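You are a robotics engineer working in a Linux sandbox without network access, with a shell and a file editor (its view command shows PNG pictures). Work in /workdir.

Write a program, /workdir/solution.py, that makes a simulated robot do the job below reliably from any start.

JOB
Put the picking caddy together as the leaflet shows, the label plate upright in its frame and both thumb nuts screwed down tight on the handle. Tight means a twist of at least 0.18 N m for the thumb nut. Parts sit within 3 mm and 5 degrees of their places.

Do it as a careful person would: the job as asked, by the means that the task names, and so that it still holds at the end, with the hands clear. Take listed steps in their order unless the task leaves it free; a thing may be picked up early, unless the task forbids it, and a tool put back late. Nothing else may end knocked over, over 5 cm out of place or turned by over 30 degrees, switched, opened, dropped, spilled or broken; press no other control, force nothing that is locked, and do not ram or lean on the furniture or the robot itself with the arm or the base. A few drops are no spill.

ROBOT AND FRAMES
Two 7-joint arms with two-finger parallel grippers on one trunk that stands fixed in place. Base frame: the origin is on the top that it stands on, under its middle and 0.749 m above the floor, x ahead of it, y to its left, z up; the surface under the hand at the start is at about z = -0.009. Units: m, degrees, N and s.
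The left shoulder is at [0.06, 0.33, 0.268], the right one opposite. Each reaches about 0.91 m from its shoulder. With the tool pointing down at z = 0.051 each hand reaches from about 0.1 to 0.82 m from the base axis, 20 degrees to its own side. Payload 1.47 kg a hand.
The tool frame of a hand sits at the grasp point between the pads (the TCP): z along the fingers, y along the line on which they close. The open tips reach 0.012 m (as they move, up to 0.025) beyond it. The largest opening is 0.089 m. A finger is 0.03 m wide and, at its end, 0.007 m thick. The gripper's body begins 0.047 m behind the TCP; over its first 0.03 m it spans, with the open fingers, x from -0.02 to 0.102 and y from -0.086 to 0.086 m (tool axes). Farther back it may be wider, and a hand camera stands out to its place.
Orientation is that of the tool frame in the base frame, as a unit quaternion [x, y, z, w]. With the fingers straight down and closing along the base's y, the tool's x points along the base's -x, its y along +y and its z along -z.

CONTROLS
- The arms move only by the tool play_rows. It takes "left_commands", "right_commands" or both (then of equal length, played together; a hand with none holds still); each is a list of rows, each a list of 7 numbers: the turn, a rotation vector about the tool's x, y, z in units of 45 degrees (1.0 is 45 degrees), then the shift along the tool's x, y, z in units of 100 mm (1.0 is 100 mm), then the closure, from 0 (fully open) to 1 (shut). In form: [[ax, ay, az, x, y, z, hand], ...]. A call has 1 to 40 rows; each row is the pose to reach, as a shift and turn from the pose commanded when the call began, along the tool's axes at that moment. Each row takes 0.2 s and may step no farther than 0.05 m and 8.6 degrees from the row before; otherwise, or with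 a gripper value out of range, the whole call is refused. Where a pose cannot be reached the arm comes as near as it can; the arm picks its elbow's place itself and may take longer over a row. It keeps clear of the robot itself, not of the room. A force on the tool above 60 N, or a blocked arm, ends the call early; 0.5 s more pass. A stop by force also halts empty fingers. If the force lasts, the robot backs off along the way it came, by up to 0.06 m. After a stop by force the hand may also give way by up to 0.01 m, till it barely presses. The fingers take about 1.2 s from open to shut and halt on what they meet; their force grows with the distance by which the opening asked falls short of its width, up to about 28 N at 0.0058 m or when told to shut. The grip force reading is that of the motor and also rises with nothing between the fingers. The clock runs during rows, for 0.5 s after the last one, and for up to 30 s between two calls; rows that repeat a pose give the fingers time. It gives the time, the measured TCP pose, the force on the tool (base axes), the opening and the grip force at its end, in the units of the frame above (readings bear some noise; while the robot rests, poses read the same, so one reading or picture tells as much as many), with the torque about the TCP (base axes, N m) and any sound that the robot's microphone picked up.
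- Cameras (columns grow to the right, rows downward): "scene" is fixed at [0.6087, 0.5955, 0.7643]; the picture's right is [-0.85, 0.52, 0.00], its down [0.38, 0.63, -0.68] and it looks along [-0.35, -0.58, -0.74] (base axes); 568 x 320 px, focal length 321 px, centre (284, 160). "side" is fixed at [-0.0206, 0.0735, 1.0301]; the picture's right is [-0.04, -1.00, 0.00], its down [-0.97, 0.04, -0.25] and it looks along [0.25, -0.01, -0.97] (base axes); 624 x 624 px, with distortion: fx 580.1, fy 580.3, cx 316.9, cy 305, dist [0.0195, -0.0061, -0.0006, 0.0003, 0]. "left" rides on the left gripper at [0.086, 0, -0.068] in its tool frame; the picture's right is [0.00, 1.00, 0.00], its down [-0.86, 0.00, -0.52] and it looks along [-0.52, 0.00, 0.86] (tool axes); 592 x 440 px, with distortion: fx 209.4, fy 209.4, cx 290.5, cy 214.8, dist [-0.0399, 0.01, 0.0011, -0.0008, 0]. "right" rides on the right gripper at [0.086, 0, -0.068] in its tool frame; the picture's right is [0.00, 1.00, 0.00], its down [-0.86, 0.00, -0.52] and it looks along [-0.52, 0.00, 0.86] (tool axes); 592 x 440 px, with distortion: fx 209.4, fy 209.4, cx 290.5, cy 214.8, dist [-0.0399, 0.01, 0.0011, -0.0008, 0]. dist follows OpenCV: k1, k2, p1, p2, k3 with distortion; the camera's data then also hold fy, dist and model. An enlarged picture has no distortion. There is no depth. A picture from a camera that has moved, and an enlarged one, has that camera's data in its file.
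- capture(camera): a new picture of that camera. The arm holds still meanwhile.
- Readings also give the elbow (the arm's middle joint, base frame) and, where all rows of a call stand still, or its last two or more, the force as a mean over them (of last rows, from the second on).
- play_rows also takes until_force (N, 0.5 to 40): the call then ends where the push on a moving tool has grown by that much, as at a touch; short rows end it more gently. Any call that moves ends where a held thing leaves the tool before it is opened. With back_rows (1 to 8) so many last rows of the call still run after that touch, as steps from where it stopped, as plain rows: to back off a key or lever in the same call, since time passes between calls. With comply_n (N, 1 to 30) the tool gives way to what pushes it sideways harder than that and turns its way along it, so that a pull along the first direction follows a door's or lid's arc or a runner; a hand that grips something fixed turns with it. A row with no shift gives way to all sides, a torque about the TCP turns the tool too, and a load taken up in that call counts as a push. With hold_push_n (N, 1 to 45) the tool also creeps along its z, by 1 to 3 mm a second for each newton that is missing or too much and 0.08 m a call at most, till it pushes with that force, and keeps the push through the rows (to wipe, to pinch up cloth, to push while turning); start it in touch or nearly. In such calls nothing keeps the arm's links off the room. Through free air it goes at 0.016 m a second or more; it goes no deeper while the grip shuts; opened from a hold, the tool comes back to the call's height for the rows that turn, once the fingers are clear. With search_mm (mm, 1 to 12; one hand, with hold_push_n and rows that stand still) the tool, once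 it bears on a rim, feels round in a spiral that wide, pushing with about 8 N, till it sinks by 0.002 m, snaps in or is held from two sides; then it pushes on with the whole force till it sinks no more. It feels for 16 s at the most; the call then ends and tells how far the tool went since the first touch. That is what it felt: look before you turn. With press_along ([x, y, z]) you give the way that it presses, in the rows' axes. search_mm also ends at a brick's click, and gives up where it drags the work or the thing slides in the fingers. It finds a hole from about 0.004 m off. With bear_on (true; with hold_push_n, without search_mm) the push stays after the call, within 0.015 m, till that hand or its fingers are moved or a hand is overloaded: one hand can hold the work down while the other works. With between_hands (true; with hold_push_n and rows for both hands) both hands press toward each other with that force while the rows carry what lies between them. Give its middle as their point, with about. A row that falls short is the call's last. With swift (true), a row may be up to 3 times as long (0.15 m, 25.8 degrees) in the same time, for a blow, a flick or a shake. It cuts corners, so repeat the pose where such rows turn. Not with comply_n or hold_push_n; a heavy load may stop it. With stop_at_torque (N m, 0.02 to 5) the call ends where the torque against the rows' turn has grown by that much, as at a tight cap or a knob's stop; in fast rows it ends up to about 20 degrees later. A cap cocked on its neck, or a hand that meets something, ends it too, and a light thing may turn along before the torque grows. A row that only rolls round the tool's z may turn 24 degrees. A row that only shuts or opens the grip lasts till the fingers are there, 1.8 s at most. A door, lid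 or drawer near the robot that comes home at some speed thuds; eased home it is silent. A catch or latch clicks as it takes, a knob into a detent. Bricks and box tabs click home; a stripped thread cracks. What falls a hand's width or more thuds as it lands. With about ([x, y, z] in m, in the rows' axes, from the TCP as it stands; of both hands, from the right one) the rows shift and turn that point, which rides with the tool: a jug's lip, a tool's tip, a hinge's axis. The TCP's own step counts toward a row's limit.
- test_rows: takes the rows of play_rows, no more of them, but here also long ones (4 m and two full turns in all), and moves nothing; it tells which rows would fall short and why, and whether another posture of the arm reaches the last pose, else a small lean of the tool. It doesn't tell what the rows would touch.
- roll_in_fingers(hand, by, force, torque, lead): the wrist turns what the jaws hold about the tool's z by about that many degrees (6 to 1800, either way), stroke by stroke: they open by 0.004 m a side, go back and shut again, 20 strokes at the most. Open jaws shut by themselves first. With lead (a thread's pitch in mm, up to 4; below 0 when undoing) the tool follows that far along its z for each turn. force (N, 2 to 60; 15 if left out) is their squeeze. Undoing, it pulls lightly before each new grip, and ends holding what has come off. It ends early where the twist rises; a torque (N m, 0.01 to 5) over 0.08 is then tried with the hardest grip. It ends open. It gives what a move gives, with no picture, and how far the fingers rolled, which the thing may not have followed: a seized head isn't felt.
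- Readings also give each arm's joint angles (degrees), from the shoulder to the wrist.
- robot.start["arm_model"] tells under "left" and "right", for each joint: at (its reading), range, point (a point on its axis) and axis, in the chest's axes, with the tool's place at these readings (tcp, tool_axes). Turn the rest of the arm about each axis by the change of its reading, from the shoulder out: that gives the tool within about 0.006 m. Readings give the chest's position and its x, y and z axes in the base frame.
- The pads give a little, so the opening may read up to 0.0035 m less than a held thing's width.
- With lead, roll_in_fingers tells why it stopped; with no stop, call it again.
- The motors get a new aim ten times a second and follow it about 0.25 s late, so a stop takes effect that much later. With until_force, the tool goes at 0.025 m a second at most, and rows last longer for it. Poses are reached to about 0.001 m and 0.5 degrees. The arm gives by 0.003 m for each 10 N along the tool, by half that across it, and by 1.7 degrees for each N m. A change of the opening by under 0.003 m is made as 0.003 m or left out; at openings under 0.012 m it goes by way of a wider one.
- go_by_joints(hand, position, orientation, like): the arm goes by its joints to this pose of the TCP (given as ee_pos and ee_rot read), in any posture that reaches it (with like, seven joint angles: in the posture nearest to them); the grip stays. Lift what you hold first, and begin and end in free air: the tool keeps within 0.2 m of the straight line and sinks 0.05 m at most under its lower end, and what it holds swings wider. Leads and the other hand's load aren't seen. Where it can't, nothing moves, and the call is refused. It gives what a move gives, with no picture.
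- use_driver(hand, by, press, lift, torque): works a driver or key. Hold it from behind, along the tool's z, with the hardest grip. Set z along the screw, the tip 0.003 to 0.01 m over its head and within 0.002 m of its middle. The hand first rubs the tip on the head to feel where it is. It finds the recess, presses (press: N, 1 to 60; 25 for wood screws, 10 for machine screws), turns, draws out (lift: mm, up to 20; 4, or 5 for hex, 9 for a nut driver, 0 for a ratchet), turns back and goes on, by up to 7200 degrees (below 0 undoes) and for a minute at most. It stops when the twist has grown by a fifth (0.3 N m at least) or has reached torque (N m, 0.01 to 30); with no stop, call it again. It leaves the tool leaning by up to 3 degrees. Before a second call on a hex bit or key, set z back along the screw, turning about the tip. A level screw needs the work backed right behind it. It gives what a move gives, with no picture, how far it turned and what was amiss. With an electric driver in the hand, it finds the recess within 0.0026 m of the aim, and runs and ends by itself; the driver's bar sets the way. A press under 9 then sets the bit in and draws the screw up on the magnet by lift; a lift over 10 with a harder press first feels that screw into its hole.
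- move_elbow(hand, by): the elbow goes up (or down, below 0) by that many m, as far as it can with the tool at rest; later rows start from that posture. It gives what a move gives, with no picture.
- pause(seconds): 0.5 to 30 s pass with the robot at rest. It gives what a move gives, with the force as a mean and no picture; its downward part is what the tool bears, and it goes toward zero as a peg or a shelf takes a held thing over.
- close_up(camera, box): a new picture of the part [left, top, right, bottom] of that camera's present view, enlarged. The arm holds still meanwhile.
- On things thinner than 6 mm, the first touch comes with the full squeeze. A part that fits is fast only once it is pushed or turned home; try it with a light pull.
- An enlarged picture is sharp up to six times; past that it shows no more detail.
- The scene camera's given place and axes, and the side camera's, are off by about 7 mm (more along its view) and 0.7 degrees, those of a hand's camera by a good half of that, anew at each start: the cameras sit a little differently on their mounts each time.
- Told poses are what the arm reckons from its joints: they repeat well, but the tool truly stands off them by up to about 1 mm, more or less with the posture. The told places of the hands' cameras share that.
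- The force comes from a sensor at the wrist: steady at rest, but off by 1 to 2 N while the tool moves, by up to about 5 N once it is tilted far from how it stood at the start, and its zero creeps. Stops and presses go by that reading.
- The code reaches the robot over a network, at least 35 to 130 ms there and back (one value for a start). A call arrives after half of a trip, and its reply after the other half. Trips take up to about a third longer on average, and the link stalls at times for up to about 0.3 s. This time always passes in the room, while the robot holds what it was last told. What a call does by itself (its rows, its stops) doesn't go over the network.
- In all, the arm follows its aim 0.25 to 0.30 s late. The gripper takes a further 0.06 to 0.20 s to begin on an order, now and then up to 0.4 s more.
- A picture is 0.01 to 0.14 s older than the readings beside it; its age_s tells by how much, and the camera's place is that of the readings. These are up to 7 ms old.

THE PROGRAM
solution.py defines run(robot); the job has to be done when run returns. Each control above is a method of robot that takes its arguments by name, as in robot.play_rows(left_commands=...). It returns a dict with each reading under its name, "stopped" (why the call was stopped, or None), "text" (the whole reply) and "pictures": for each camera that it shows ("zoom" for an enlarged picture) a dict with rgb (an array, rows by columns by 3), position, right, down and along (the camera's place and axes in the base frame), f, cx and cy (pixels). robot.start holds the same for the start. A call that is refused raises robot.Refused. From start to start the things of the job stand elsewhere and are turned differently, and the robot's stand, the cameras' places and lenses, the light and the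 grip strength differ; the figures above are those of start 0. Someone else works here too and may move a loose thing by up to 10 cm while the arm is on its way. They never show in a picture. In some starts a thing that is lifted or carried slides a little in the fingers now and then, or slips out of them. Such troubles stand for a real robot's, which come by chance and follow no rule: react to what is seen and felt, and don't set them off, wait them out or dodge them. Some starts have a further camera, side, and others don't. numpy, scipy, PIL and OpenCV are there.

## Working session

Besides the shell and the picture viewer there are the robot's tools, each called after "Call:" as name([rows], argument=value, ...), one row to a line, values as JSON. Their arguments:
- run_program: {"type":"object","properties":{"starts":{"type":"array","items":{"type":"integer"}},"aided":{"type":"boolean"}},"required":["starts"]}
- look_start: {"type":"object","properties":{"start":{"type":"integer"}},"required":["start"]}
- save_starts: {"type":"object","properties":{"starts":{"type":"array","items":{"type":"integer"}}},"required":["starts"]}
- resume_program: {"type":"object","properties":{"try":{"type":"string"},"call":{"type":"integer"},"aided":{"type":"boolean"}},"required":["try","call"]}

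Start 0 reads:
clock: 0.0
left_ee_pos: [0.4169, 0.2012, 0.2737]
left_ee_rot: [-0.001, 1.0, 0.001, 0.0]
left_force: [0.0, 0.0, 0.0]
left_ft_torque: [0.0, 0.0, 0.0]
left_width: 0.0888
left_grip_force: 0.0
left_joint angles: [71.9, -27.5, -43.7, 127.6, -19.4, 74.0, -142.7]
left_elbow: [0.063, 0.438, 0.5462]
right_ee_pos: [0.4478, -0.116, 0.2623]
right_ee_rot: [0.0, 1.0, 0.001, 0.0]
right_force: [0.0, 0.0, 0.0]
right_ft_torque: [0.0, 0.0, 0.0]
right_width: 0.0888
right_grip_force: 0.0
right_joint angles: [34.2, -6.3, -5.1, 118.2, -0.5, 68.1, -150.7]
right_elbow: [0.0789, -0.3231, 0.5649]
chest position: [-0.0001, -0.0003, 0.2679]
chest axes: [[1.0, 0.0, 0.0], [0.0, 1.0, 0.0], [0.0, 0.0, 1.0]]
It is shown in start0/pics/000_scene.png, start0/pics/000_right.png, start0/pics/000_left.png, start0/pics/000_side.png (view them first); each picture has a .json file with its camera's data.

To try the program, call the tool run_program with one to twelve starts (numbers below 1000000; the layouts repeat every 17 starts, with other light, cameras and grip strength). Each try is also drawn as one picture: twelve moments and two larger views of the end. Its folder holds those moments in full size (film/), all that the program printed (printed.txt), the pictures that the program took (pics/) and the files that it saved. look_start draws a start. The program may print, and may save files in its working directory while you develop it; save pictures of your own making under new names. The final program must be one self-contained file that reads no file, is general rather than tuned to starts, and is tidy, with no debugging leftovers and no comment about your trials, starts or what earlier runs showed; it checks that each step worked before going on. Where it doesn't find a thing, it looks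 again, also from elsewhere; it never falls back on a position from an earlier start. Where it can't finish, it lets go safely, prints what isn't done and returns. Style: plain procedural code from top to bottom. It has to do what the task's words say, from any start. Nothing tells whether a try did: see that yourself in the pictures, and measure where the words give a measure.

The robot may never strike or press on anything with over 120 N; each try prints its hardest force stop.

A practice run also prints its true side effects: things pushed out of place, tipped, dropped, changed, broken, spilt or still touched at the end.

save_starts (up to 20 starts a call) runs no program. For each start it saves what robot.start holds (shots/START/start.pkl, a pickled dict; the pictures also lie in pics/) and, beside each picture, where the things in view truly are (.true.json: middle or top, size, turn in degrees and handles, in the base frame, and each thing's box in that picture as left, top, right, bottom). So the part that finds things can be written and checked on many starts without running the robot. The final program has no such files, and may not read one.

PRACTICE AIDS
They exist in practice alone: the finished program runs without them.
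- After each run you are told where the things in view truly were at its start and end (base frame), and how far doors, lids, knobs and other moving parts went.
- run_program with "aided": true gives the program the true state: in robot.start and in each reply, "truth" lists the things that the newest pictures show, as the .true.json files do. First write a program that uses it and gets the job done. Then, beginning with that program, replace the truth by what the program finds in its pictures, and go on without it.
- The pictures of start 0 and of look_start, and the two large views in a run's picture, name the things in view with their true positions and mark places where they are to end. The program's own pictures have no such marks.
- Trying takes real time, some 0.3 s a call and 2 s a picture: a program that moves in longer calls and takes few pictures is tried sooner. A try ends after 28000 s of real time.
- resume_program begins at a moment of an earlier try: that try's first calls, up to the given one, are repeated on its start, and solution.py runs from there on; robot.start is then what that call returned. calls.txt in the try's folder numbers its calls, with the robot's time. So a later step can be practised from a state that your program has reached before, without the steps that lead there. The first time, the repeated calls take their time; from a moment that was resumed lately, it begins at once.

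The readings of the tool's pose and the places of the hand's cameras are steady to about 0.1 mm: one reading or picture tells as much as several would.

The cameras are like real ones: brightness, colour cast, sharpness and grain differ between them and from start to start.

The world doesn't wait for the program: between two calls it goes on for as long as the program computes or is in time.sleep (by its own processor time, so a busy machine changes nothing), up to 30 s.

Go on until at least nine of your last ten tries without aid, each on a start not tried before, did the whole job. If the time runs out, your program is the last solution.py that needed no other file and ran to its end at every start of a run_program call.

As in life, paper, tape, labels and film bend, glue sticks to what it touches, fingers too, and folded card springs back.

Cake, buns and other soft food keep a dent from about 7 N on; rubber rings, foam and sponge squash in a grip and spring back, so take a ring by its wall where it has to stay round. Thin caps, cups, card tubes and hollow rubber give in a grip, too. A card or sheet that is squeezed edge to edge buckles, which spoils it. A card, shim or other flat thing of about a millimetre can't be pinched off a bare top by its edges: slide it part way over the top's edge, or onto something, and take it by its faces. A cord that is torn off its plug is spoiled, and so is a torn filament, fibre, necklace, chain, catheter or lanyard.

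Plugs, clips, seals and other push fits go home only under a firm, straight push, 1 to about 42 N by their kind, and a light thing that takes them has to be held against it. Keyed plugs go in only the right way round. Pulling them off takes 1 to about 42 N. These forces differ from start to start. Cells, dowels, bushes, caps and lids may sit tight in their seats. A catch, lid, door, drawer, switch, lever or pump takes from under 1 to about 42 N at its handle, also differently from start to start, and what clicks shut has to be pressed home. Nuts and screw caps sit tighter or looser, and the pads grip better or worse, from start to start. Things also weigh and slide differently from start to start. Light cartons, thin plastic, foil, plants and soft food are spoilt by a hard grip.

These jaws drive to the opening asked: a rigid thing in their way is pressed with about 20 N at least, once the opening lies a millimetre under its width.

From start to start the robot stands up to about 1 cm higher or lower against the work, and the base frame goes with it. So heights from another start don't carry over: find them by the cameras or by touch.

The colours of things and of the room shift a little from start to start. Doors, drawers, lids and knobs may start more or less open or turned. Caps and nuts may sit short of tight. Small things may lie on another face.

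```bash
cd /workdir; ls -laR . | head -50; cat start0/pics/*.json
```

```text
.:
total 16
drwxr-xr-x  4 agent agent 4096 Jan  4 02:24 .
drwxr-xr-x 22 root  root  4096 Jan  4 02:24 ..
drwxr-xr-x  2 agent agent 4096 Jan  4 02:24 pics
drwxr-xr-x  3 agent agent 4096 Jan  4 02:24 start0

./pics:
total 8
drwxr-xr-x 2 agent agent 4096 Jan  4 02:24 .
drwxr-xr-x 4 agent agent 4096 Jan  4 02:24 ..

./start0:
total 12
drwxr-xr-x 3 agent agent 4096 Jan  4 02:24 .
drwxr-xr-x 4 agent agent 4096 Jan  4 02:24 ..
drwxr-xr-x 2 agent agent 4096 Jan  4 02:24 pics

./start0/pics:
total 1556
drwxr-xr-x 2 agent agent   4096 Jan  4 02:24 .
drwxr-xr-x 3 agent agent   4096 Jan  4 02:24 ..
-rw-r--r-- 1 agent agent    273 Jan  1  1970 000_left.json
-rw-r--r-- 1 agent agent 420780 Jan  1  1970 000_left.png
-rw-r--r-- 1 agent agent    271 Jan  1  1970 000_right.json
-rw-r--r-- 1 agent agent 340159 Jan  1  1970 000_right.png
-rw-r--r-- 1 agent agent    197 Jan  1  1970 000_scene.json
-rw-r--r-- 1 agent agent 314172 Jan  1  1970 000_scene.png
-rw-r--r-- 1 agent agent    279 Jan  1  1970 000_side.json
-rw-r--r-- 1 agent agent 485975 Jan  1  1970 000_side.png
{"position": [0.3292, 0.2018, 0.3414], "right": [-0.0007, 1.0, 0.0037], "down": [0.8565, -0.0013, 0.5161], "along": [0.5161, 0.0036, -0.8565], "f": 209.4, "cx": 290.5, "cy": 214.8, "fy": 209.4, "dist": [-0.0399, 0.01, 0.0011, -0.0008, 0], "model": "radial", "age_s": 0.028}{"position": [0.36, -0.1155, 0.3303], "right": [0.0007, 1.0, 0.0031], "down": [0.8568, -0.0022, 0.5158], "along": [0.5158, 0.0023, -0.8568], "f": 209.4, "cx": 290.5, "cy": 214.8, "fy": 209.4, "dist": [-0.0399, 0.01, 0.0011, -0.0008, 0], "model": "radial", "age_s": 0.042}{"position": [0.6087, 0.5955, 0.7643], "right": [-0.8544, 0.5195, 0.0], "down": [0.3826, 0.6293, -0.6764], "along":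 [-0.3514, -0.578, -0.7365], "f": 320.8, "cx": 284.0, "cy": 160.0, "age_s": 0.025}{"position": [-0.0206, 0.0735, 1.0301], "right": [-0.0401, -0.9992, 0.0], "down": [-0.9667, 0.0388, -0.2531], "along": [0.2529, -0.0102, -0.9674], "f": 580.1, "cx": 316.9, "cy": 305.0, "fy": 580.3, "dist": [0.0195, -0.0061, -0.0006, 0.0003, 0], "model": "radial", "age_s": 0.038}
```

View /workdir/start0/pics/000_scene.png

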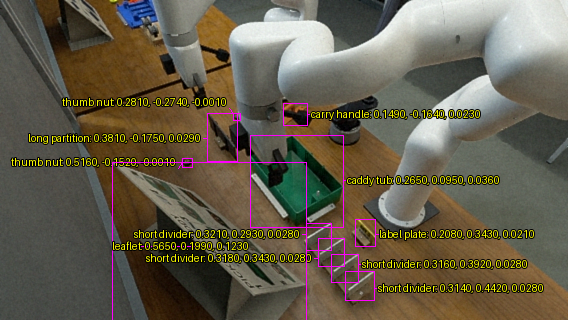

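View /workdir/start0/pics/000_right.png

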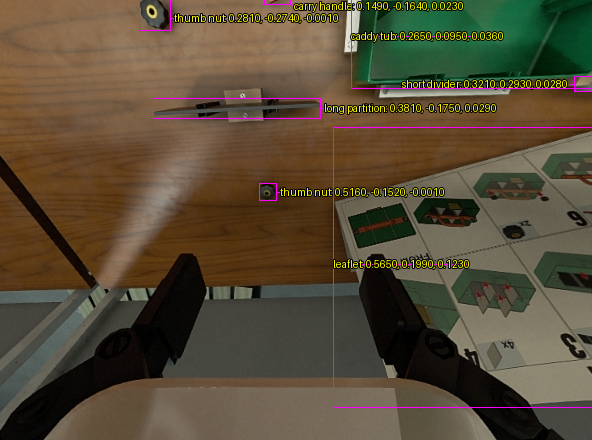

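View /workdir/start0/pics/000_left.png

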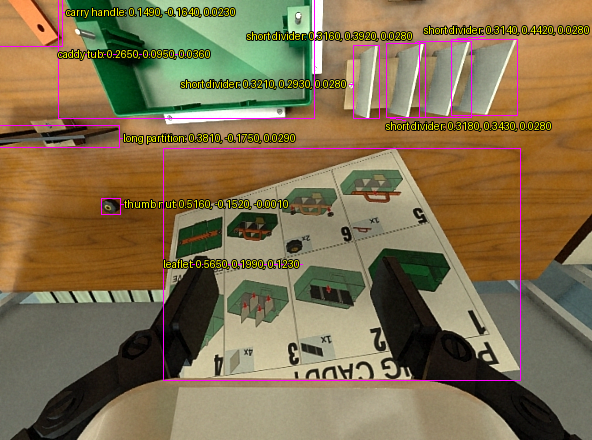

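View /workdir/start0/pics/000_side.png

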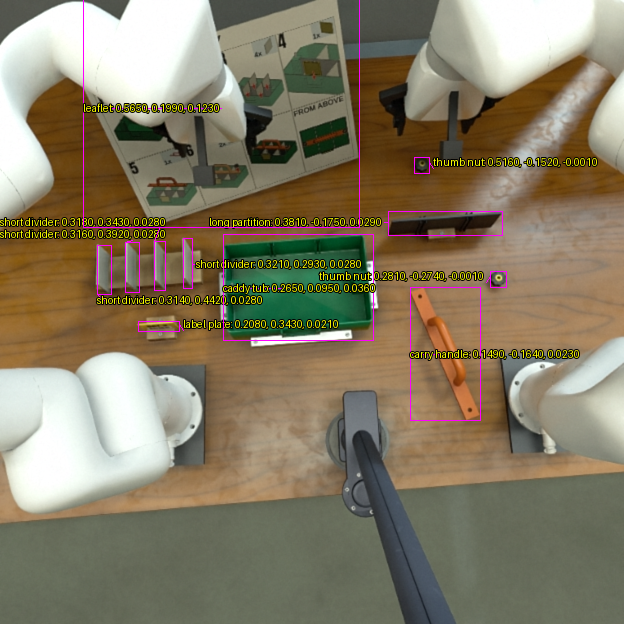

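Call:
save_starts(starts=[0,1,2,3,4,5,6,7,8,9,10,11,12,13,14,15,16])

```text
shots/0: start.pkl, pics/000_scene.true.json, pics/000_right.true.json, pics/000_left.true.json, pics/000_side.true.json
shots/1: start.pkl, pics/000_scene.true.json, pics/000_right.true.json, pics/000_left.true.json, pics/000_side.true.json
shots/2: start.pkl, pics/000_scene.true.json, pics/000_right.true.json, pics/000_left.true.json, pics/000_side.true.json
shots/3: start.pkl, pics/000_scene.true.json, pics/000_right.true.json, pics/000_left.true.json, pics/000_side.true.json
shots/4: start.pkl, pics/000_scene.true.json, pics/000_right.true.json, pics/000_left.true.json, pics/000_side.true.json
shots/5: start.pkl, pics/000_scene.true.json, pics/000_right.true.json, pics/000_left.true.json, pics/000_side.true.json
shots/6: start.pkl, pics/000_scene.true.json, pics/000_right.true.json, pics/000_left.true.json, pics/000_side.true.json
shots/7: start.pkl, pics/000_scene.true.json, pics/000_right.true.json, pics/000_left.true.json, pics/000_side.true.json
shots/8: start.pkl, pics/000_scene.true.json, pics/000_right.true.json, pics/000_left.true.json, pics/000_side.true.json
shots/9: start.pkl, pics/000_scene.true.json, pics/000_right.true.json, pics/000_left.true.json, pics/000_side.true.json
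shots/10: start.pkl, pics/000_scene.true.json, pics/000_right.true.json, pics/000_left.true.json, pics/000_side.true.json
shots/11: start.pkl, pics/000_scene.true.json, pics/000_right.true.json, pics/000_left.true.json, pics/000_side.true.json
shots/12: start.pkl, pics/000_scene.true.json, pics/000_right.true.json, pics/000_left.true.json, pics/000_side.true.json
shots/13: start.pkl, pics/000_scene.true.json, pics/000_right.true.json, pics/000_left.true.json, pics/000_side.true.json
shots/14: start.pkl, pics/000_scene.true.json, pics/000_right.true.json, pics/000_left.true.json, pics/000_side.true.json
shots/15: start.pkl, pics/000_scene.true.json, pics/000_right.true.json, pics/000_left.true.json, pics/000_side.true.json
shots/16: start.pkl, pics/000_scene.true.json, pics/000_right.true.json, pics/000_left.true.json, pics/000_side.true.json
```

```bash
cd /workdir; ls -R shots | head -40; cat shots/0/pics/*side*.true.json; nproc; free -g; python3 -V; pip list 2>/dev/null
```

```text
shots:
0
1
10
11
12
13
14
15
16
2
3
4
5
6
7
8
9

shots/0:
pics
start.pkl

shots/0/pics:
000_left.json
000_left.png
000_left.true.json
000_right.json
000_right.png
000_right.true.json
000_scene.json
000_scene.png
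000_scene.true.json
000_side.json
000_side.png
000_side.true.json

shots/1:
pics
start.pkl
{"time_s": 0.0, "things": [{"name": "long partition", "centre": [0.381, -0.175, 0.029], "size": [0.196, 0.014, 0.067], "yaw": -88.0, "tilt": 0, "foot_top_z": [-0.004, 0.063], "box": [388, 211, 502, 235]}, {"name": "short divider", "centre": [0.314, 0.442, 0.028], "size": [0.074, 0.003, 0.064], "yaw": 2.0, "tilt": 0, "foot_top_z": [-0.004, 0.06], "box": [97, 245, 111, 294]}, {"name": "short divider", "centre": [0.316, 0.392, 0.028], "size": [0.074, 0.003, 0.064], "yaw": 2.0, "tilt": 0, "foot_top_z": [-0.004, 0.06], "box": [125, 242, 139, 292]}, {"name": "short divider", "centre": [0.318, 0.343, 0.028], "size": [0.074, 0.003, 0.064], "yaw": 2.0, "tilt": 0, "foot_top_z": [-0.004, 0.06], "box": [154, 241, 165, 290]}, {"name": "short divider", "centre": [0.321, 0.293, 0.028], "size": [0.074, 0.003, 0.064], "yaw": 2.0, "tilt": 0, "foot_top_z": [-0.004, 0.06], "box": [183, 238, 192, 288]}, {"name": "label plate", "centre": [0.208, 0.343, 0.021], "size": [0.061, 0.003, 0.05], "yaw": -88.0, "tilt": 0, "foot_top_z": [-0.004, 0.046], "box": [138, 321, 179, 331]}, {"name": "carry handle", "centre": [0.149, -0.164, 0.023], "size": [0.248, 0.026, 0.064], "yaw": -161.0, "tilt": 0, "foot_top_z": [-0.009, 0.055], "box": [410, 287, 480, 420]}, {"name": "thumb nut", "centre": [0.281, -0.274, -0.001], "size": [0.029, 0.029, 0.016], "yaw": -33.0, "tilt": 0, "foot_top_z": [-0.009, 0.007], "box": [490, 271, 506, 287]}, {"name": "thumb nut", "centre": [0.516, -0.152, -0.001], "size": [0.029, 0.029, 0.016], "yaw": -4.0, "tilt": 0, "foot_top_z": [-0.009, 0.007], "box": [414, 157, 429, 173]}, {"name": "leaflet", "centre": [0.565, 0.199, 0.123], "size": [0.42, 0.193, 0.265], "yaw": -72.0, "tilt": 0, "foot_top_z":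 [-0.009, 0.256], "box": [83, -7, 359, 227]}, {"name": "caddy tub", "centre": [0.265, 0.095, 0.036], "size": [0.25, 0.168, 0.09], "yaw": -88.0, "tilt": 0, "foot_top_z": [-0.009, 0.081], "box": [223, 234, 373, 340]}]}2
               total        used        free      shared  buff/cache   available
Mem:               3           0           3           0           0           3
Swap:              0           0           0
Python 3.13.15
```

```bash
cd /workdir; cat > summ.py <<'E'
import json,glob,pickle
for s in range(17):
    th={}
    for f in sorted(glob.glob(f'shots/{s}/pics/*.true.json')):
        for t in json.load(open(f))['things']:
            th[(t['name'],tuple(t['centre']))]=t
    st=pickle.load(open(f'shots/{s}/start.pkl','rb'))
    print('==',s,st['left_ee_pos'],st['right_ee_pos'],list(st['pictures']))
    for k in sorted(th):
        t=th[k]; print('  ',t['name'],t['centre'],t['size'],t['yaw'],t['tilt'],t['foot_top_z'],{a:b for a,b in t.items() if a not in('name','centre','size','yaw','tilt','foot_top_z','box')})
E
python3 summ.py; python3 -c "
import pickle
st=pickle.load(open('shots/0/start.pkl','rb'))
for k,v in st.items():
    if k!='pictures': print(k,v)
print({k:(v if k!='rgb' else v.shape) for k,v in st['pictures']['left'].items()})
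import cv2,scipy,numpy;print(cv2.__version__,scipy.__version__,numpy.__version__)
"
```

```text
== 0 [0.4169, 0.2012, 0.2737] [0.4478, -0.116, 0.2623] ['scene', 'right', 'left', 'side']
   caddy tub [0.265, 0.095, 0.036] [0.25, 0.168, 0.09] -88.0 0 [-0.009, 0.081] {}
   carry handle [0.149, -0.164, 0.023] [0.248, 0.026, 0.064] -161.0 0 [-0.009, 0.055] {}
   label plate [0.208, 0.343, 0.021] [0.061, 0.003, 0.05] -88.0 0 [-0.004, 0.046] {}
   leaflet [0.565, 0.199, 0.123] [0.42, 0.193, 0.265] -72.0 0 [-0.009, 0.256] {}
   long partition [0.381, -0.175, 0.029] [0.196, 0.014, 0.067] -88.0 0 [-0.004, 0.063] {}
   short divider [0.314, 0.442, 0.028] [0.074, 0.003, 0.064] 2.0 0 [-0.004, 0.06] {}
   short divider [0.316, 0.392, 0.028] [0.074, 0.003, 0.064] 2.0 0 [-0.004, 0.06] {}
   short divider [0.318, 0.343, 0.028] [0.074, 0.003, 0.064] 2.0 0 [-0.004, 0.06] {}
   short divider [0.321, 0.293, 0.028] [0.074, 0.003, 0.064] 2.0 0 [-0.004, 0.06] {}
   thumb nut [0.281, -0.274, -0.001] [0.029, 0.029, 0.016] -33.0 0 [-0.009, 0.007] {}
   thumb nut [0.516, -0.152, -0.001] [0.029, 0.029, 0.016] -4.0 0 [-0.009, 0.007] {}
== 1 [0.4084, 0.2176, 0.257] [0.4331, -0.1633, 0.246] ['scene', 'right', 'left', 'side']
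   caddy tub [0.265, 0.091, 0.036] [0.25, 0.168, 0.09] -89.0 0 [-0.009, 0.081] {}
   carry handle [0.27, -0.206, 0.023] [0.248, 0.026, 0.064] -83.0 0 [-0.009, 0.055] {}
   label plate [0.213, 0.34, 0.021] [0.061, 0.003, 0.05] -89.0 0 [-0.004, 0.046] {}
   leaflet [0.5, 0.15, 0.123] [0.42, 0.193, 0.265] -89.0 0 [-0.009, 0.256] {}
   long partition [0.375, -0.181, 0.029] [0.196, 0.014, 0.067] -89.0 0 [-0.004, 0.063] {}
   short divider [0.321, 0.438, 0.028] [0.074, 0.003, 0.064] 1.0 0 [-0.004, 0.06] {}
   short divider [0.322, 0.388, 0.028] [0.074, 0.003, 0.064] 1.0 0 [-0.004, 0.06] {}
   short divider [0.323, 0.338, 0.028] [0.074, 0.003, 0.064] 1.0 0 [-0.004, 0.06] {}
   short divider [0.324, 0.288, 0.028] [0.074, 0.003, 0.064] 1.0 0 [-0.004, 0.06] {}
   thumb nut [0.095, -0.193, -0.001] [0.029, 0.029, 0.016] 72.0 0 [-0.009, 0.007] {}
   thumb nut [0.13, 0.018, -0.001] [0.029, 0.029, 0.016] 30.0 0 [-0.009, 0.007] {}
== 2 [0.1951, 0.707, 0.2735] [0.4581, 0.0633, 0.2725] ['scene', 'right', 'left', 'side']
   caddy tub [0.331, 0.285, 0.036] [0.25, 0.168, 0.09] -96.0 0 [-0.009, 0.081] {}
   carry handle [0.195, -0.114, 0.023] [0.248, 0.026, 0.064] 21.0 0 [-0.009, 0.055] {}
   label plate [0.311, 0.538, 0.021] [0.061, 0.003, 0.05] -96.0 0 [-0.004, 0.046] {}
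   leaflet [0.614, 0.359, 0.124] [0.42, 0.193, 0.265] -98.0 0 [-0.009, 0.256] {}
   long partition [0.406, 0.0, 0.029] [0.196, 0.014, 0.067] -96.0 0 [-0.004, 0.063] {}
   short divider [0.415, 0.472, 0.028] [0.074, 0.003, 0.064] -6.0 0 [-0.004, 0.06] {}
   short divider [0.42, 0.522, 0.028] [0.074, 0.003, 0.064] -6.0 0 [-0.004, 0.06] {}
   short divider [0.425, 0.571, 0.028] [0.074, 0.003, 0.064] -6.0 0 [-0.004, 0.06] {}
   short divider [0.431, 0.621, 0.028] [0.074, 0.003, 0.064] -6.0 0 [-0.004, 0.06] {}
   thumb nut [0.488, 0.043, -0.001] [0.029, 0.029, 0.016] 23.0 0 [-0.009, 0.007] {}
   thumb nut [0.583, 0.007, -0.001] [0.029, 0.029, 0.016] -76.0 0 [-0.009, 0.007] {}
== 3 [0.3729, 0.3859, 0.328] [0.559, -0.0375, 0.278] ['scene', 'right', 'left', 'side']
   caddy tub [0.283, 0.157, 0.038] [0.25, 0.168, 0.09] -93.0 0 [-0.007, 0.083] {}
   carry handle [0.192, -0.012, 0.025] [0.248, 0.026, 0.064] 170.0 0 [-0.007, 0.057] {}
   label plate [0.249, 0.409, 0.023] [0.061, 0.003, 0.05] -93.0 0 [-0.002, 0.048] {}
   leaflet [0.599, 0.186, 0.125] [0.42, 0.193, 0.265] -106.0 0 [-0.007, 0.258] {}
   long partition [0.372, -0.123, 0.031] [0.196, 0.014, 0.067] -93.0 0 [-0.002, 0.065] {}
   short divider [0.356, 0.348, 0.03] [0.074, 0.003, 0.064] -3.0 0 [-0.002, 0.062] {}
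   short divider [0.359, 0.398, 0.03] [0.074, 0.003, 0.064] -3.0 0 [-0.002, 0.062] {}
   short divider [0.361, 0.448, 0.03] [0.074, 0.003, 0.064] -3.0 0 [-0.002, 0.062] {}
   short divider [0.364, 0.498, 0.03] [0.074, 0.003, 0.064] -3.0 0 [-0.002, 0.062] {}
   thumb nut [0.127, -0.205, 0.001] [0.029, 0.029, 0.016] -101.0 0 [-0.007, 0.009] {}
   thumb nut [0.423, 0.195, 0.001] [0.029, 0.029, 0.016] 19.0 0 [-0.007, 0.009] {}
== 4 [0.4032, 0.2272, 0.259] [0.3694, -0.1308, 0.3361] ['scene', 'right', 'left', 'side']
   caddy tub [0.259, 0.059, 0.039] [0.25, 0.168, 0.09] -96.0 0 [-0.006, 0.084] {}
   carry handle [0.043, -0.174, 0.026] [0.248, 0.026, 0.064] 170.0 0 [-0.006, 0.058] {}
   label plate [0.239, 0.312, 0.024] [0.061, 0.003, 0.05] -96.0 0 [-0.001, 0.049] {}
   leaflet [0.593, -0.036, 0.127] [0.42, 0.193, 0.265] -89.0 0 [-0.006, 0.259] {}
   long partition [0.333, -0.226, 0.033] [0.196, 0.014, 0.067] -96.0 0 [-0.001, 0.066] {}
   short divider [0.342, 0.246, 0.031] [0.074, 0.003, 0.064] -6.0 0 [-0.001, 0.063] {}
   short divider [0.348, 0.296, 0.031] [0.074, 0.003, 0.064] -6.0 0 [-0.001, 0.063] {}
   short divider [0.353, 0.345, 0.031] [0.074, 0.003, 0.064] -6.0 0 [-0.001, 0.063] {}
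   short divider [0.358, 0.395, 0.031] [0.074, 0.003, 0.064] -6.0 0 [-0.001, 0.063] {}
   thumb nut [0.13, 0.114, 0.002] [0.029, 0.029, 0.016] 0.0 0 [-0.006, 0.01] {}
   thumb nut [0.398, -0.196, 0.002] [0.029, 0.029, 0.016] 155.0 0 [-0.006, 0.01] {}
== 5 [0.4548, 0.2793, 0.2619] [0.373, -0.1197, 0.3566] ['scene', 'right', 'left', 'side']
   caddy tub [0.287, 0.084, 0.041] [0.25, 0.168, 0.09] -87.0 0 [-0.004, 0.086] {}
   carry handle [0.308, -0.246, 0.028] [0.248, 0.026, 0.064] -72.0 0 [-0.004, 0.06] {}
   label plate [0.229, 0.332, 0.026] [0.061, 0.003, 0.05] -87.0 0 [0.001, 0.051] {}
   leaflet [0.609, 0.068, 0.128] [0.42, 0.193, 0.265] -71.0 0 [-0.004, 0.261] {}
   long partition [0.404, -0.186, 0.034] [0.196, 0.014, 0.067] -87.0 0 [0.001, 0.068] {}
   short divider [0.334, 0.432, 0.033] [0.074, 0.003, 0.064] 3.0 0 [0.001, 0.065] {}
   short divider [0.337, 0.382, 0.033] [0.074, 0.003, 0.064] 3.0 0 [0.001, 0.065] {}
   short divider [0.339, 0.332, 0.033] [0.074, 0.003, 0.064] 3.0 0 [0.001, 0.065] {}
   short divider [0.342, 0.282, 0.033] [0.074, 0.003, 0.064] 3.0 0 [0.001, 0.065] {}
   thumb nut [0.099, -0.229, 0.004] [0.029, 0.029, 0.016] 19.0 0 [-0.004, 0.012] {}
   thumb nut [0.145, -0.082, 0.004] [0.029, 0.029, 0.016] 146.0 0 [-0.004, 0.012] {}
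== 6 [0.3892, -0.0433, 0.279] [0.1859, -0.71, 0.296] ['scene', 'right', 'left', 'side']
   caddy tub [0.249, -0.228, 0.036] [0.25, 0.168, 0.09] -90.0 0 [-0.009, 0.081] {}
   carry handle [0.046, -0.544, 0.023] [0.248, 0.026, 0.064] -128.0 0 [-0.009, 0.055] {}
   label plate [0.203, 0.022, 0.021] [0.061, 0.003, 0.05] -90.0 0 [-0.004, 0.046] {}
   leaflet [0.57, -0.165, 0.123] [0.42, 0.193, 0.265] -77.0 0 [-0.009, 0.256] {}
   long partition [0.353, -0.503, 0.029] [0.196, 0.014, 0.067] -90.0 0 [-0.004, 0.063] {}
   short divider [0.313, -0.033, 0.028] [0.074, 0.003, 0.064] 0.0 0 [-0.004, 0.06] {}
   short divider [0.313, 0.017, 0.028] [0.074, 0.003, 0.064] 0.0 0 [-0.004, 0.06] {}
   short divider [0.313, 0.067, 0.028] [0.074, 0.003, 0.064] 0.0 0 [-0.004, 0.06] {}
   short divider [0.313, 0.117, 0.028] [0.074, 0.003, 0.064] 0.0 0 [-0.004, 0.06] {}
   thumb nut [0.262, -0.474, -0.001] [0.029, 0.029, 0.016] 30.0 0 [-0.009, 0.007] {}
   thumb nut [0.394, -0.233, -0.001] [0.029, 0.029, 0.016] 80.0 0 [-0.009, 0.007] {}
== 7 [0.231, 0.6924, 0.2853] [0.5025, -0.0584, 0.3476] ['scene', 'right', 'left', 'side']
   carry handle [0.165, -0.21, 0.028] [0.248, 0.026, 0.064] 150.0 0 [-0.004, 0.06] {}
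   label plate [0.24, 0.428, 0.026] [0.061, 0.003, 0.05] -94.0 0 [0.001, 0.051] {}
   leaflet [0.572, 0.146, 0.128] [0.42, 0.193, 0.265] -98.0 0 [-0.004, 0.261] {}
   long partition [0.352, -0.106, 0.034] [0.196, 0.014, 0.067] -94.0 0 [0.001, 0.068] {}
   short divider [0.346, 0.365, 0.033] [0.074, 0.003, 0.064] -4.0 0 [0.001, 0.065] {}
   short divider [0.35, 0.415, 0.033] [0.074, 0.003, 0.064] -4.0 0 [0.001, 0.065] {}
   short divider [0.353, 0.465, 0.033] [0.074, 0.003, 0.064] -4.0 0 [0.001, 0.065] {}
   short divider [0.357, 0.515, 0.033] [0.074, 0.003, 0.064] -4.0 0 [0.001, 0.065] {}
   thumb nut [0.146, -0.038, 0.004] [0.029, 0.029, 0.016] -170.0 0 [-0.004, 0.012] {}
   thumb nut [0.316, -0.013, 0.004] [0.029, 0.029, 0.016] -92.0 0 [-0.004, 0.012] {}
== 8 [0.3627, 0.1488, 0.3512] [0.4559, -0.2489, 0.2877] ['scene', 'right', 'left', 'side']
   caddy tub [0.28, 0.061, 0.044] [0.25, 0.168, 0.09] -88.0 0 [-0.001, 0.089] {}
   carry handle [0.34, -0.269, 0.031] [0.248, 0.026, 0.064] -78.0 0 [-0.001, 0.063] {}
   label plate [0.223, 0.308, 0.029] [0.061, 0.003, 0.05] -88.0 0 [0.004, 0.054] {}
   leaflet [0.507, 0.118, 0.132] [0.42, 0.193, 0.265] -89.0 0 [-0.001, 0.265] {}
   long partition [0.395, -0.21, 0.038] [0.196, 0.014, 0.067] -88.0 0 [0.004, 0.071] {}
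   short divider [0.329, 0.408, 0.036] [0.074, 0.003, 0.064] 2.0 0 [0.004, 0.068] {}
   short divider [0.331, 0.358, 0.036] [0.074, 0.003, 0.064] 2.0 0 [0.004, 0.068] {}
   short divider [0.333, 0.308, 0.036] [0.074, 0.003, 0.064] 2.0 0 [0.004, 0.068] {}
   short divider [0.335, 0.258, 0.036] [0.074, 0.003, 0.064] 2.0 0 [0.004, 0.068] {}
   thumb nut [0.053, -0.218, 0.007] [0.029, 0.029, 0.016] 62.0 0 [-0.001, 0.015] {}
   thumb nut [0.128, -0.211, 0.007] [0.029, 0.029, 0.016] -8.0 0 [-0.001, 0.015] {}
== 9 [0.4937, 0.0422, 0.3428] [0.3766, -0.3151, 0.3198] ['scene', 'right', 'left', 'side']
   caddy tub [0.284, -0.08, 0.041] [0.25, 0.168, 0.09] -97.0 0 [-0.004, 0.086] {}
   carry handle [0.468, -0.438, 0.028] [0.248, 0.026, 0.064] -100.0 0 [-0.004, 0.06] {}
   label plate [0.267, 0.173, 0.026] [0.061, 0.003, 0.05] -97.0 0 [0.001, 0.051] {}
   leaflet [0.63, -0.074, 0.129] [0.42, 0.193, 0.265] -107.0 0 [-0.004, 0.262] {}
   long partition [0.355, -0.365, 0.035] [0.196, 0.014, 0.067] -97.0 0 [0.001, 0.068] {}
   short divider [0.37, 0.106, 0.033] [0.074, 0.003, 0.064] -7.0 0 [0.001, 0.065] {}
   short divider [0.375, 0.156, 0.033] [0.074, 0.003, 0.064] -7.0 0 [0.001, 0.065] {}
   short divider [0.381, 0.205, 0.033] [0.074, 0.003, 0.064] -7.0 0 [0.001, 0.065] {}
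   short divider [0.387, 0.255, 0.033] [0.074, 0.003, 0.064] -7.0 0 [0.001, 0.065] {}
   thumb nut [0.118, -0.266, 0.004] [0.029, 0.029, 0.016] -7.0 0 [-0.004, 0.012] {}
   thumb nut [0.293, -0.315, 0.004] [0.029, 0.029, 0.016] 172.0 0 [-0.004, 0.012] {}
== 10 [0.5367, 0.0291, 0.3078] [0.4787, -0.4213, 0.2727] ['scene', 'right', 'left', 'side']
   caddy tub [0.28, -0.014, 0.035] [0.25, 0.168, 0.09] -85.0 0 [-0.01, 0.08] {}
   carry handle [0.324, -0.322, 0.022] [0.248, 0.026, 0.064] -101.0 0 [-0.01, 0.054] {}
   label plate [0.214, 0.231, 0.02] [0.061, 0.003, 0.05] -85.0 0 [-0.005, 0.045] {}
   leaflet [0.562, 0.021, 0.123] [0.42, 0.193, 0.265] -90.0 0 [-0.01, 0.256] {}
   long partition [0.405, -0.28, 0.029] [0.196, 0.014, 0.067] -85.0 0 [-0.005, 0.062] {}
   short divider [0.316, 0.335, 0.027] [0.074, 0.003, 0.064] 5.0 0 [-0.005, 0.059] {}
   short divider [0.32, 0.285, 0.027] [0.074, 0.003, 0.064] 5.0 0 [-0.005, 0.059] {}
   short divider [0.324, 0.235, 0.027] [0.074, 0.003, 0.064] 5.0 0 [-0.005, 0.059] {}
   short divider [0.328, 0.185, 0.027] [0.074, 0.003, 0.064] 5.0 0 [-0.005, 0.059] {}
   thumb nut [0.204, -0.372, -0.002] [0.029, 0.029, 0.016] -158.0 0 [-0.01, 0.006] {}
   thumb nut [0.545, -0.263, -0.002] [0.029, 0.029, 0.016] -137.0 0 [-0.01, 0.006] {}
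== 11 [0.3846, 0.0743, 0.353] [0.3441, -0.1875, 0.349] ['scene', 'right', 'left', 'side']
   caddy tub [0.287, -0.011, 0.042] [0.25, 0.168, 0.09] -94.0 0 [-0.003, 0.087] {}
   carry handle [0.187, -0.312, 0.029] [0.248, 0.026, 0.064] -82.0 0 [-0.003, 0.061] {}
   label plate [0.259, 0.241, 0.027] [0.061, 0.003, 0.05] -94.0 0 [0.002, 0.052] {}
   leaflet [0.626, 0.022, 0.13] [0.42, 0.193, 0.265] -89.0 0 [-0.003, 0.262] {}
   long partition [0.37, -0.293, 0.035] [0.196, 0.014, 0.067] -94.0 0 [0.002, 0.069] {}
   short divider [0.364, 0.179, 0.034] [0.074, 0.003, 0.064] -4.0 0 [0.002, 0.066] {}
   short divider [0.368, 0.229, 0.034] [0.074, 0.003, 0.064] -4.0 0 [0.002, 0.066] {}
   short divider [0.371, 0.278, 0.034] [0.074, 0.003, 0.064] -4.0 0 [0.002, 0.066] {}
   short divider [0.375, 0.328, 0.034] [0.074, 0.003, 0.064] -4.0 0 [0.002, 0.066] {}
   thumb nut [0.127, -0.021, 0.005] [0.029, 0.029, 0.016] -97.0 0 [-0.003, 0.013] {}
   thumb nut [0.526, -0.231, 0.005] [0.029, 0.029, 0.016] 143.0 0 [-0.003, 0.013] {}
== 12 [0.4597, -0.0521, 0.2279] [0.1868, -0.7101, 0.358] ['scene', 'right', 'left', 'side']
   caddy tub [0.286, -0.276, 0.039] [0.25, 0.168, 0.09] -84.0 0 [-0.006, 0.084] {}
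   carry handle [0.179, -0.569, 0.026] [0.248, 0.026, 0.064] 115.0 0 [-0.006, 0.058] {}
   label plate [0.215, -0.032, 0.024] [0.061, 0.003, 0.05] -84.0 0 [-0.001, 0.049] {}
   leaflet [0.621, -0.283, 0.127] [0.42, 0.193, 0.265] -75.0 0 [-0.006, 0.26] {}
   long partition [0.416, -0.54, 0.033] [0.196, 0.014, 0.067] -84.0 0 [-0.001, 0.066] {}
   short divider [0.316, 0.073, 0.031] [0.074, 0.003, 0.064] 6.0 0 [-0.001, 0.063] {}
   short divider [0.321, 0.023, 0.031] [0.074, 0.003, 0.064] 6.0 0 [-0.001, 0.063] {}
   short divider [0.325, -0.026, 0.031] [0.074, 0.003, 0.064] 6.0 0 [-0.001, 0.063] {}
   short divider [0.33, -0.076, 0.031] [0.074, 0.003, 0.064] 6.0 0 [-0.001, 0.063] {}
   thumb nut [0.376, -0.6, 0.002] [0.029, 0.029, 0.016] -138.0 0 [-0.006, 0.01] {}
   thumb nut [0.468, -0.448, 0.002] [0.029, 0.029, 0.016] -85.0 0 [-0.006, 0.01] {}
== 13 [0.4346, 0.1576, 0.2666] [0.3648, -0.1418, 0.3516] ['scene', 'right', 'left', 'side']
   caddy tub [0.292, 0.038, 0.037] [0.25, 0.168, 0.09] -84.0 0 [-0.008, 0.082] {}
   carry handle [0.354, -0.272, 0.024] [0.248, 0.026, 0.064] -101.0 0 [-0.008, 0.056] {}
   label plate [0.22, 0.282, 0.022] [0.061, 0.003, 0.05] -84.0 0 [-0.003, 0.047] {}
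   leaflet [0.548, 0.201, 0.124] [0.42, 0.193, 0.265] -70.0 0 [-0.008, 0.257] {}
   long partition [0.423, -0.225, 0.03] [0.196, 0.014, 0.067] -84.0 0 [-0.003, 0.064] {}
   short divider [0.32, 0.388, 0.029] [0.074, 0.003, 0.064] 6.0 0 [-0.003, 0.061] {}
   short divider [0.325, 0.338, 0.029] [0.074, 0.003, 0.064] 6.0 0 [-0.003, 0.061] {}
   short divider [0.33, 0.289, 0.029] [0.074, 0.003, 0.064] 6.0 0 [-0.003, 0.061] {}
   short divider [0.335, 0.239, 0.029] [0.074, 0.003, 0.064] 6.0 0 [-0.003, 0.061] {}
   thumb nut [0.169, -0.28, 0.0] [0.029, 0.029, 0.016] -168.0 0 [-0.008, 0.008] {}
   thumb nut [0.228, -0.226, 0.0] [0.029, 0.029, 0.016] 64.0 0 [-0.008, 0.008] {}
== 14 [0.384, 0.0816, 0.3151] [0.4451, -0.2705, 0.2743] ['scene', 'right', 'left', 'side']
   caddy tub [0.287, 0.01, 0.042] [0.25, 0.168, 0.09] -83.0 0 [-0.003, 0.087] {}
   carry handle [0.322, -0.406, 0.029] [0.248, 0.026, 0.064] 13.0 0 [-0.003, 0.061] {}
   label plate [0.211, 0.253, 0.027] [0.061, 0.003, 0.05] -83.0 0 [0.002, 0.052] {}
   leaflet [0.582, 0.013, 0.13] [0.42, 0.193, 0.265] -91.0 0 [-0.003, 0.262] {}
   long partition [0.423, -0.251, 0.036] [0.196, 0.014, 0.067] -83.0 0 [0.002, 0.069] {}
   short divider [0.309, 0.36, 0.034] [0.074, 0.003, 0.064] 7.0 0 [0.002, 0.066] {}
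   short divider [0.315, 0.31, 0.034] [0.074, 0.003, 0.064] 7.0 0 [0.002, 0.066] {}
   short divider [0.321, 0.261, 0.034] [0.074, 0.003, 0.064] 7.0 0 [0.002, 0.066] {}
   short divider [0.327, 0.211, 0.034] [0.074, 0.003, 0.064] 7.0 0 [0.002, 0.066] {}
   thumb nut [0.28, -0.262, 0.005] [0.029, 0.029, 0.016] 135.0 0 [-0.003, 0.013] {}
   thumb nut [0.558, -0.265, 0.005] [0.029, 0.029, 0.016] -39.0 0 [-0.003, 0.013] {}
== 15 [0.0858, 0.7298, 0.3574] [0.4621, -0.017, 0.3444] ['scene', 'right', 'left', 'side']
   caddy tub [0.25, 0.181, 0.039] [0.25, 0.168, 0.09] -85.0 0 [-0.006, 0.084] {}
   carry handle [0.109, -0.12, 0.026] [0.248, 0.026, 0.064] -83.0 0 [-0.006, 0.058] {}
   label plate [0.182, 0.426, 0.024] [0.061, 0.003, 0.05] -85.0 0 [-0.001, 0.049] {}
   leaflet [0.553, 0.154, 0.126] [0.42, 0.193, 0.265] -81.0 0 [-0.006, 0.259] {}
   long partition [0.378, -0.083, 0.032] [0.196, 0.014, 0.067] -85.0 0 [-0.001, 0.066] {}
   short divider [0.283, 0.531, 0.031] [0.074, 0.003, 0.064] 5.0 0 [-0.001, 0.063] {}
   short divider [0.288, 0.481, 0.031] [0.074, 0.003, 0.064] 5.0 0 [-0.001, 0.063] {}
   short divider [0.292, 0.431, 0.031] [0.074, 0.003, 0.064] 5.0 0 [-0.001, 0.063] {}
   short divider [0.296, 0.381, 0.031] [0.074, 0.003, 0.064] 5.0 0 [-0.001, 0.063] {}
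   thumb nut [0.116, 0.093, 0.002] [0.029, 0.029, 0.016] 46.0 0 [-0.006, 0.01] {}
   thumb nut [0.304, -0.044, 0.002] [0.029, 0.029, 0.016] 77.0 0 [-0.006, 0.01] {}
== 16 [0.4403, 0.1408, 0.2538] [0.4515, -0.2854, 0.2706] ['scene', 'right', 'left', 'side']
   caddy tub [0.295, 0.026, 0.04] [0.25, 0.168, 0.09] -85.0 0 [-0.005, 0.085] {}
   carry handle [0.384, -0.253, 0.027] [0.248, 0.026, 0.064] -86.0 0 [-0.005, 0.059] {}
   label plate [0.226, 0.27, 0.025] [0.061, 0.003, 0.05] -85.0 0 [0.0, 0.05] {}
   leaflet [0.615, 0.003, 0.127] [0.42, 0.193, 0.265] -96.0 0 [-0.005, 0.26] {}
   long partition [0.424, -0.238, 0.033] [0.196, 0.014, 0.067] -85.0 0 [0.0, 0.067] {}
   short divider [0.326, 0.375, 0.032] [0.074, 0.003, 0.064] 5.0 0 [0.0, 0.064] {}
   short divider [0.331, 0.325, 0.032] [0.074, 0.003, 0.064] 5.0 0 [0.0, 0.064] {}
   short divider [0.336, 0.276, 0.032] [0.074, 0.003, 0.064] 5.0 0 [0.0, 0.064] {}
   short divider [0.34, 0.226, 0.032] [0.074, 0.003, 0.064] 5.0 0 [0.0, 0.064] {}
   thumb nut [0.128, -0.033, 0.003] [0.029, 0.029, 0.016] -149.0 0 [-0.005, 0.011] {}
   thumb nut [0.312, -0.224, 0.003] [0.029, 0.029, 0.016] -121.0 0 [-0.005, 0.011] {}
stopped None
text clock: 0.0
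left_ee_pos: [0.4169, 0.2012, 0.2737]
left_ee_rot: [-0.001, 1.0, 0.001, 0.0]
left_force: [0.0, 0.0, 0.0]
left_ft_torque: [0.0, 0.0, 0.0]
left_width: 0.0888
left_grip_force: 0.0
left_joint angles: [71.9, -27.5, -43.7, 127.6, -19.4, 74.0, -142.7]
left_elbow: [0.063, 0.438, 0.5462]
right_ee_pos: [0.4478, -0.116, 0.2623]
right_ee_rot: [0.0, 1.0, 0.001, 0.0]
right_force: [0.0, 0.0, 0.0]
right_ft_torque: [0.0, 0.0, 0.0]
right_width: 0.0888
right_grip_force: 0.0
right_joint angles: [34.2, -6.3, -5.1, 118.2, -0.5, 68.1, -150.7]
right_elbow: [0.0789, -0.3231, 0.5649]
chest position: [-0.0001, -0.0003, 0.2679]
chest axes: [[1.0, 0.0, 0.0], [0.0, 1.0, 0.0], [0.0, 0.0, 1.0]]
clock 0.0
left_ee_pos [0.4169, 0.2012, 0.2737]
left_ee_rot [-0.001, 1.0, 0.001, 0.0]
left_force [0.0, 0.0, 0.0]
left_ft_torque [0.0, 0.0, 0.0]
left_width 0.0888
left_grip_force 0.0
left_joint angles [71.9, -27.5, -43.7, 127.6, -19.4, 74.0, -142.7]
left_elbow [0.063, 0.438, 0.5462]
right_ee_pos [0.4478, -0.116, 0.2623]
right_ee_rot [0.0, 1.0, 0.001, 0.0]
right_force [0.0, 0.0, 0.0]
right_ft_torque [0.0, 0.0, 0.0]
right_width 0.0888
right_grip_force 0.0
right_joint angles [34.2, -6.3, -5.1, 118.2, -0.5, 68.1, -150.7]
right_elbow [0.0789, -0.3231, 0.5649]
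chest position [-0.0001, -0.0003, 0.2679]
chest axes [[1.0, 0.0, 0.0], [0.0, 1.0, 0.0], [0.0, 0.0, 1.0]]
arm_model {'left': {'at': [71.91, -27.46, -43.66, 127.61, -19.42, 73.99, -142.7], 'range': [[-175.0, 175.0], [-116.0, 118.0], [-175.0, 175.0], [-3.0, 181.0], [-175.0, 175.0], [-95.0, 178.0], [-175.0, 175.0]], 'point': [[0.06, 0.33, 0.0], [0.06, 0.33, 0.0], [0.018, 0.4584, 0.26], [0.063, 0.4377, 0.2775], [0.3567, 0.2468, 0.2528], [0.3567, 0.2468, 0.2528], [0.4171, 0.201, 0.1557]], 'axis': [[0.0, 0.0, -1.0], [0.9506, 0.3105, 0.0], [0.1432, -0.4384, -0.8873], [0.4975, 0.8069, -0.3184], [-0.7651, 0.5811, 0.2773], [0.6051, 0.7961, 0.0011], [0.0006, -0.0018, 1.0]], 'slides': [False, False, False, False, False, False, False], 'tcp': [0.417, 0.2013, 0.0059], 'tool_axes': [[-1.0, -0.0012, 0.0006], [-0.0012, 1.0, 0.0018], [-0.0006, 0.0018, -1.0]]}, 'right': {'at': [34.15, -6.28, -5.05, 118.18, -0.52, 68.1, -150.66], 'range': [[-175.0, 175.0], [-116.0, 118.0], [-175.0, 175.0], [-3.0, 181.0], [-175.0, 175.0], [-95.0, 178.0], [-175.0, 175.0]], 'point': [[0.06, -0.33, 0.0], [0.06, -0.33, 0.0], [0.0335, -0.348, 0.2913], [0.0791, -0.3226, 0.297], [0.3816, -0.1534, 0.241], [0.3816, -0.1534, 0.241], [0.4478, -0.1161, 0.144]], 'axis': [[0.0, 0.0, 1.0], [-0.5614, 0.8276, 0.0], [-0.0906, -0.0614, 0.994], [-0.4868, 0.8735, 0.0096], [0.8086, 0.4547, -0.3733], [-0.4897, 0.8719, 0.0013], [-0.0009, 0.001, -1.0]], 'slides': [False, False, False, False, False, False, False], 'tcp': [0.4477, -0.116, -0.0058], 'tool_axes': [[-1.0, 0.0003, 0.0009], [0.0003, 1.0, 0.001], [-0.0009, 0.001, -1.0]]}}
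{'position': array([0.3292, 0.2018, 0.3414]), 'right': array([-7.0e-04,  1.0e+00,  3.7e-03]), 'down': array([ 0.8565, -0.0013,  0.5161]), 'along': array([ 0.5161,  0.0036, -0.8565]), 'f': 209.4, 'cx': 290.5, 'cy': 214.8, 'fy': 209.4, 'dist': array([-0.0399,  0.01  ,  0.0011, -0.0008,  0.    ]), 'model': 'radial', 'age_s': 0.028, 'rgb': (440, 592, 3)}
4.12.0 1.16.1 2.3.5
```

```bash
cd /workdir; python3 -c "
from PIL import Image
for n,ss in enumerate([range(0,6),range(6,12),range(12,17)]):
    im=Image.new('RGB',(624*3,624*2))
    for i,s in enumerate(ss):
        im.paste(Image.open(f'shots/{s}/pics/000_side.png'),(i%3*624,i//3*624))
    im.save(f'pics/side{n}.png')
"
```

```text
(no output)
```

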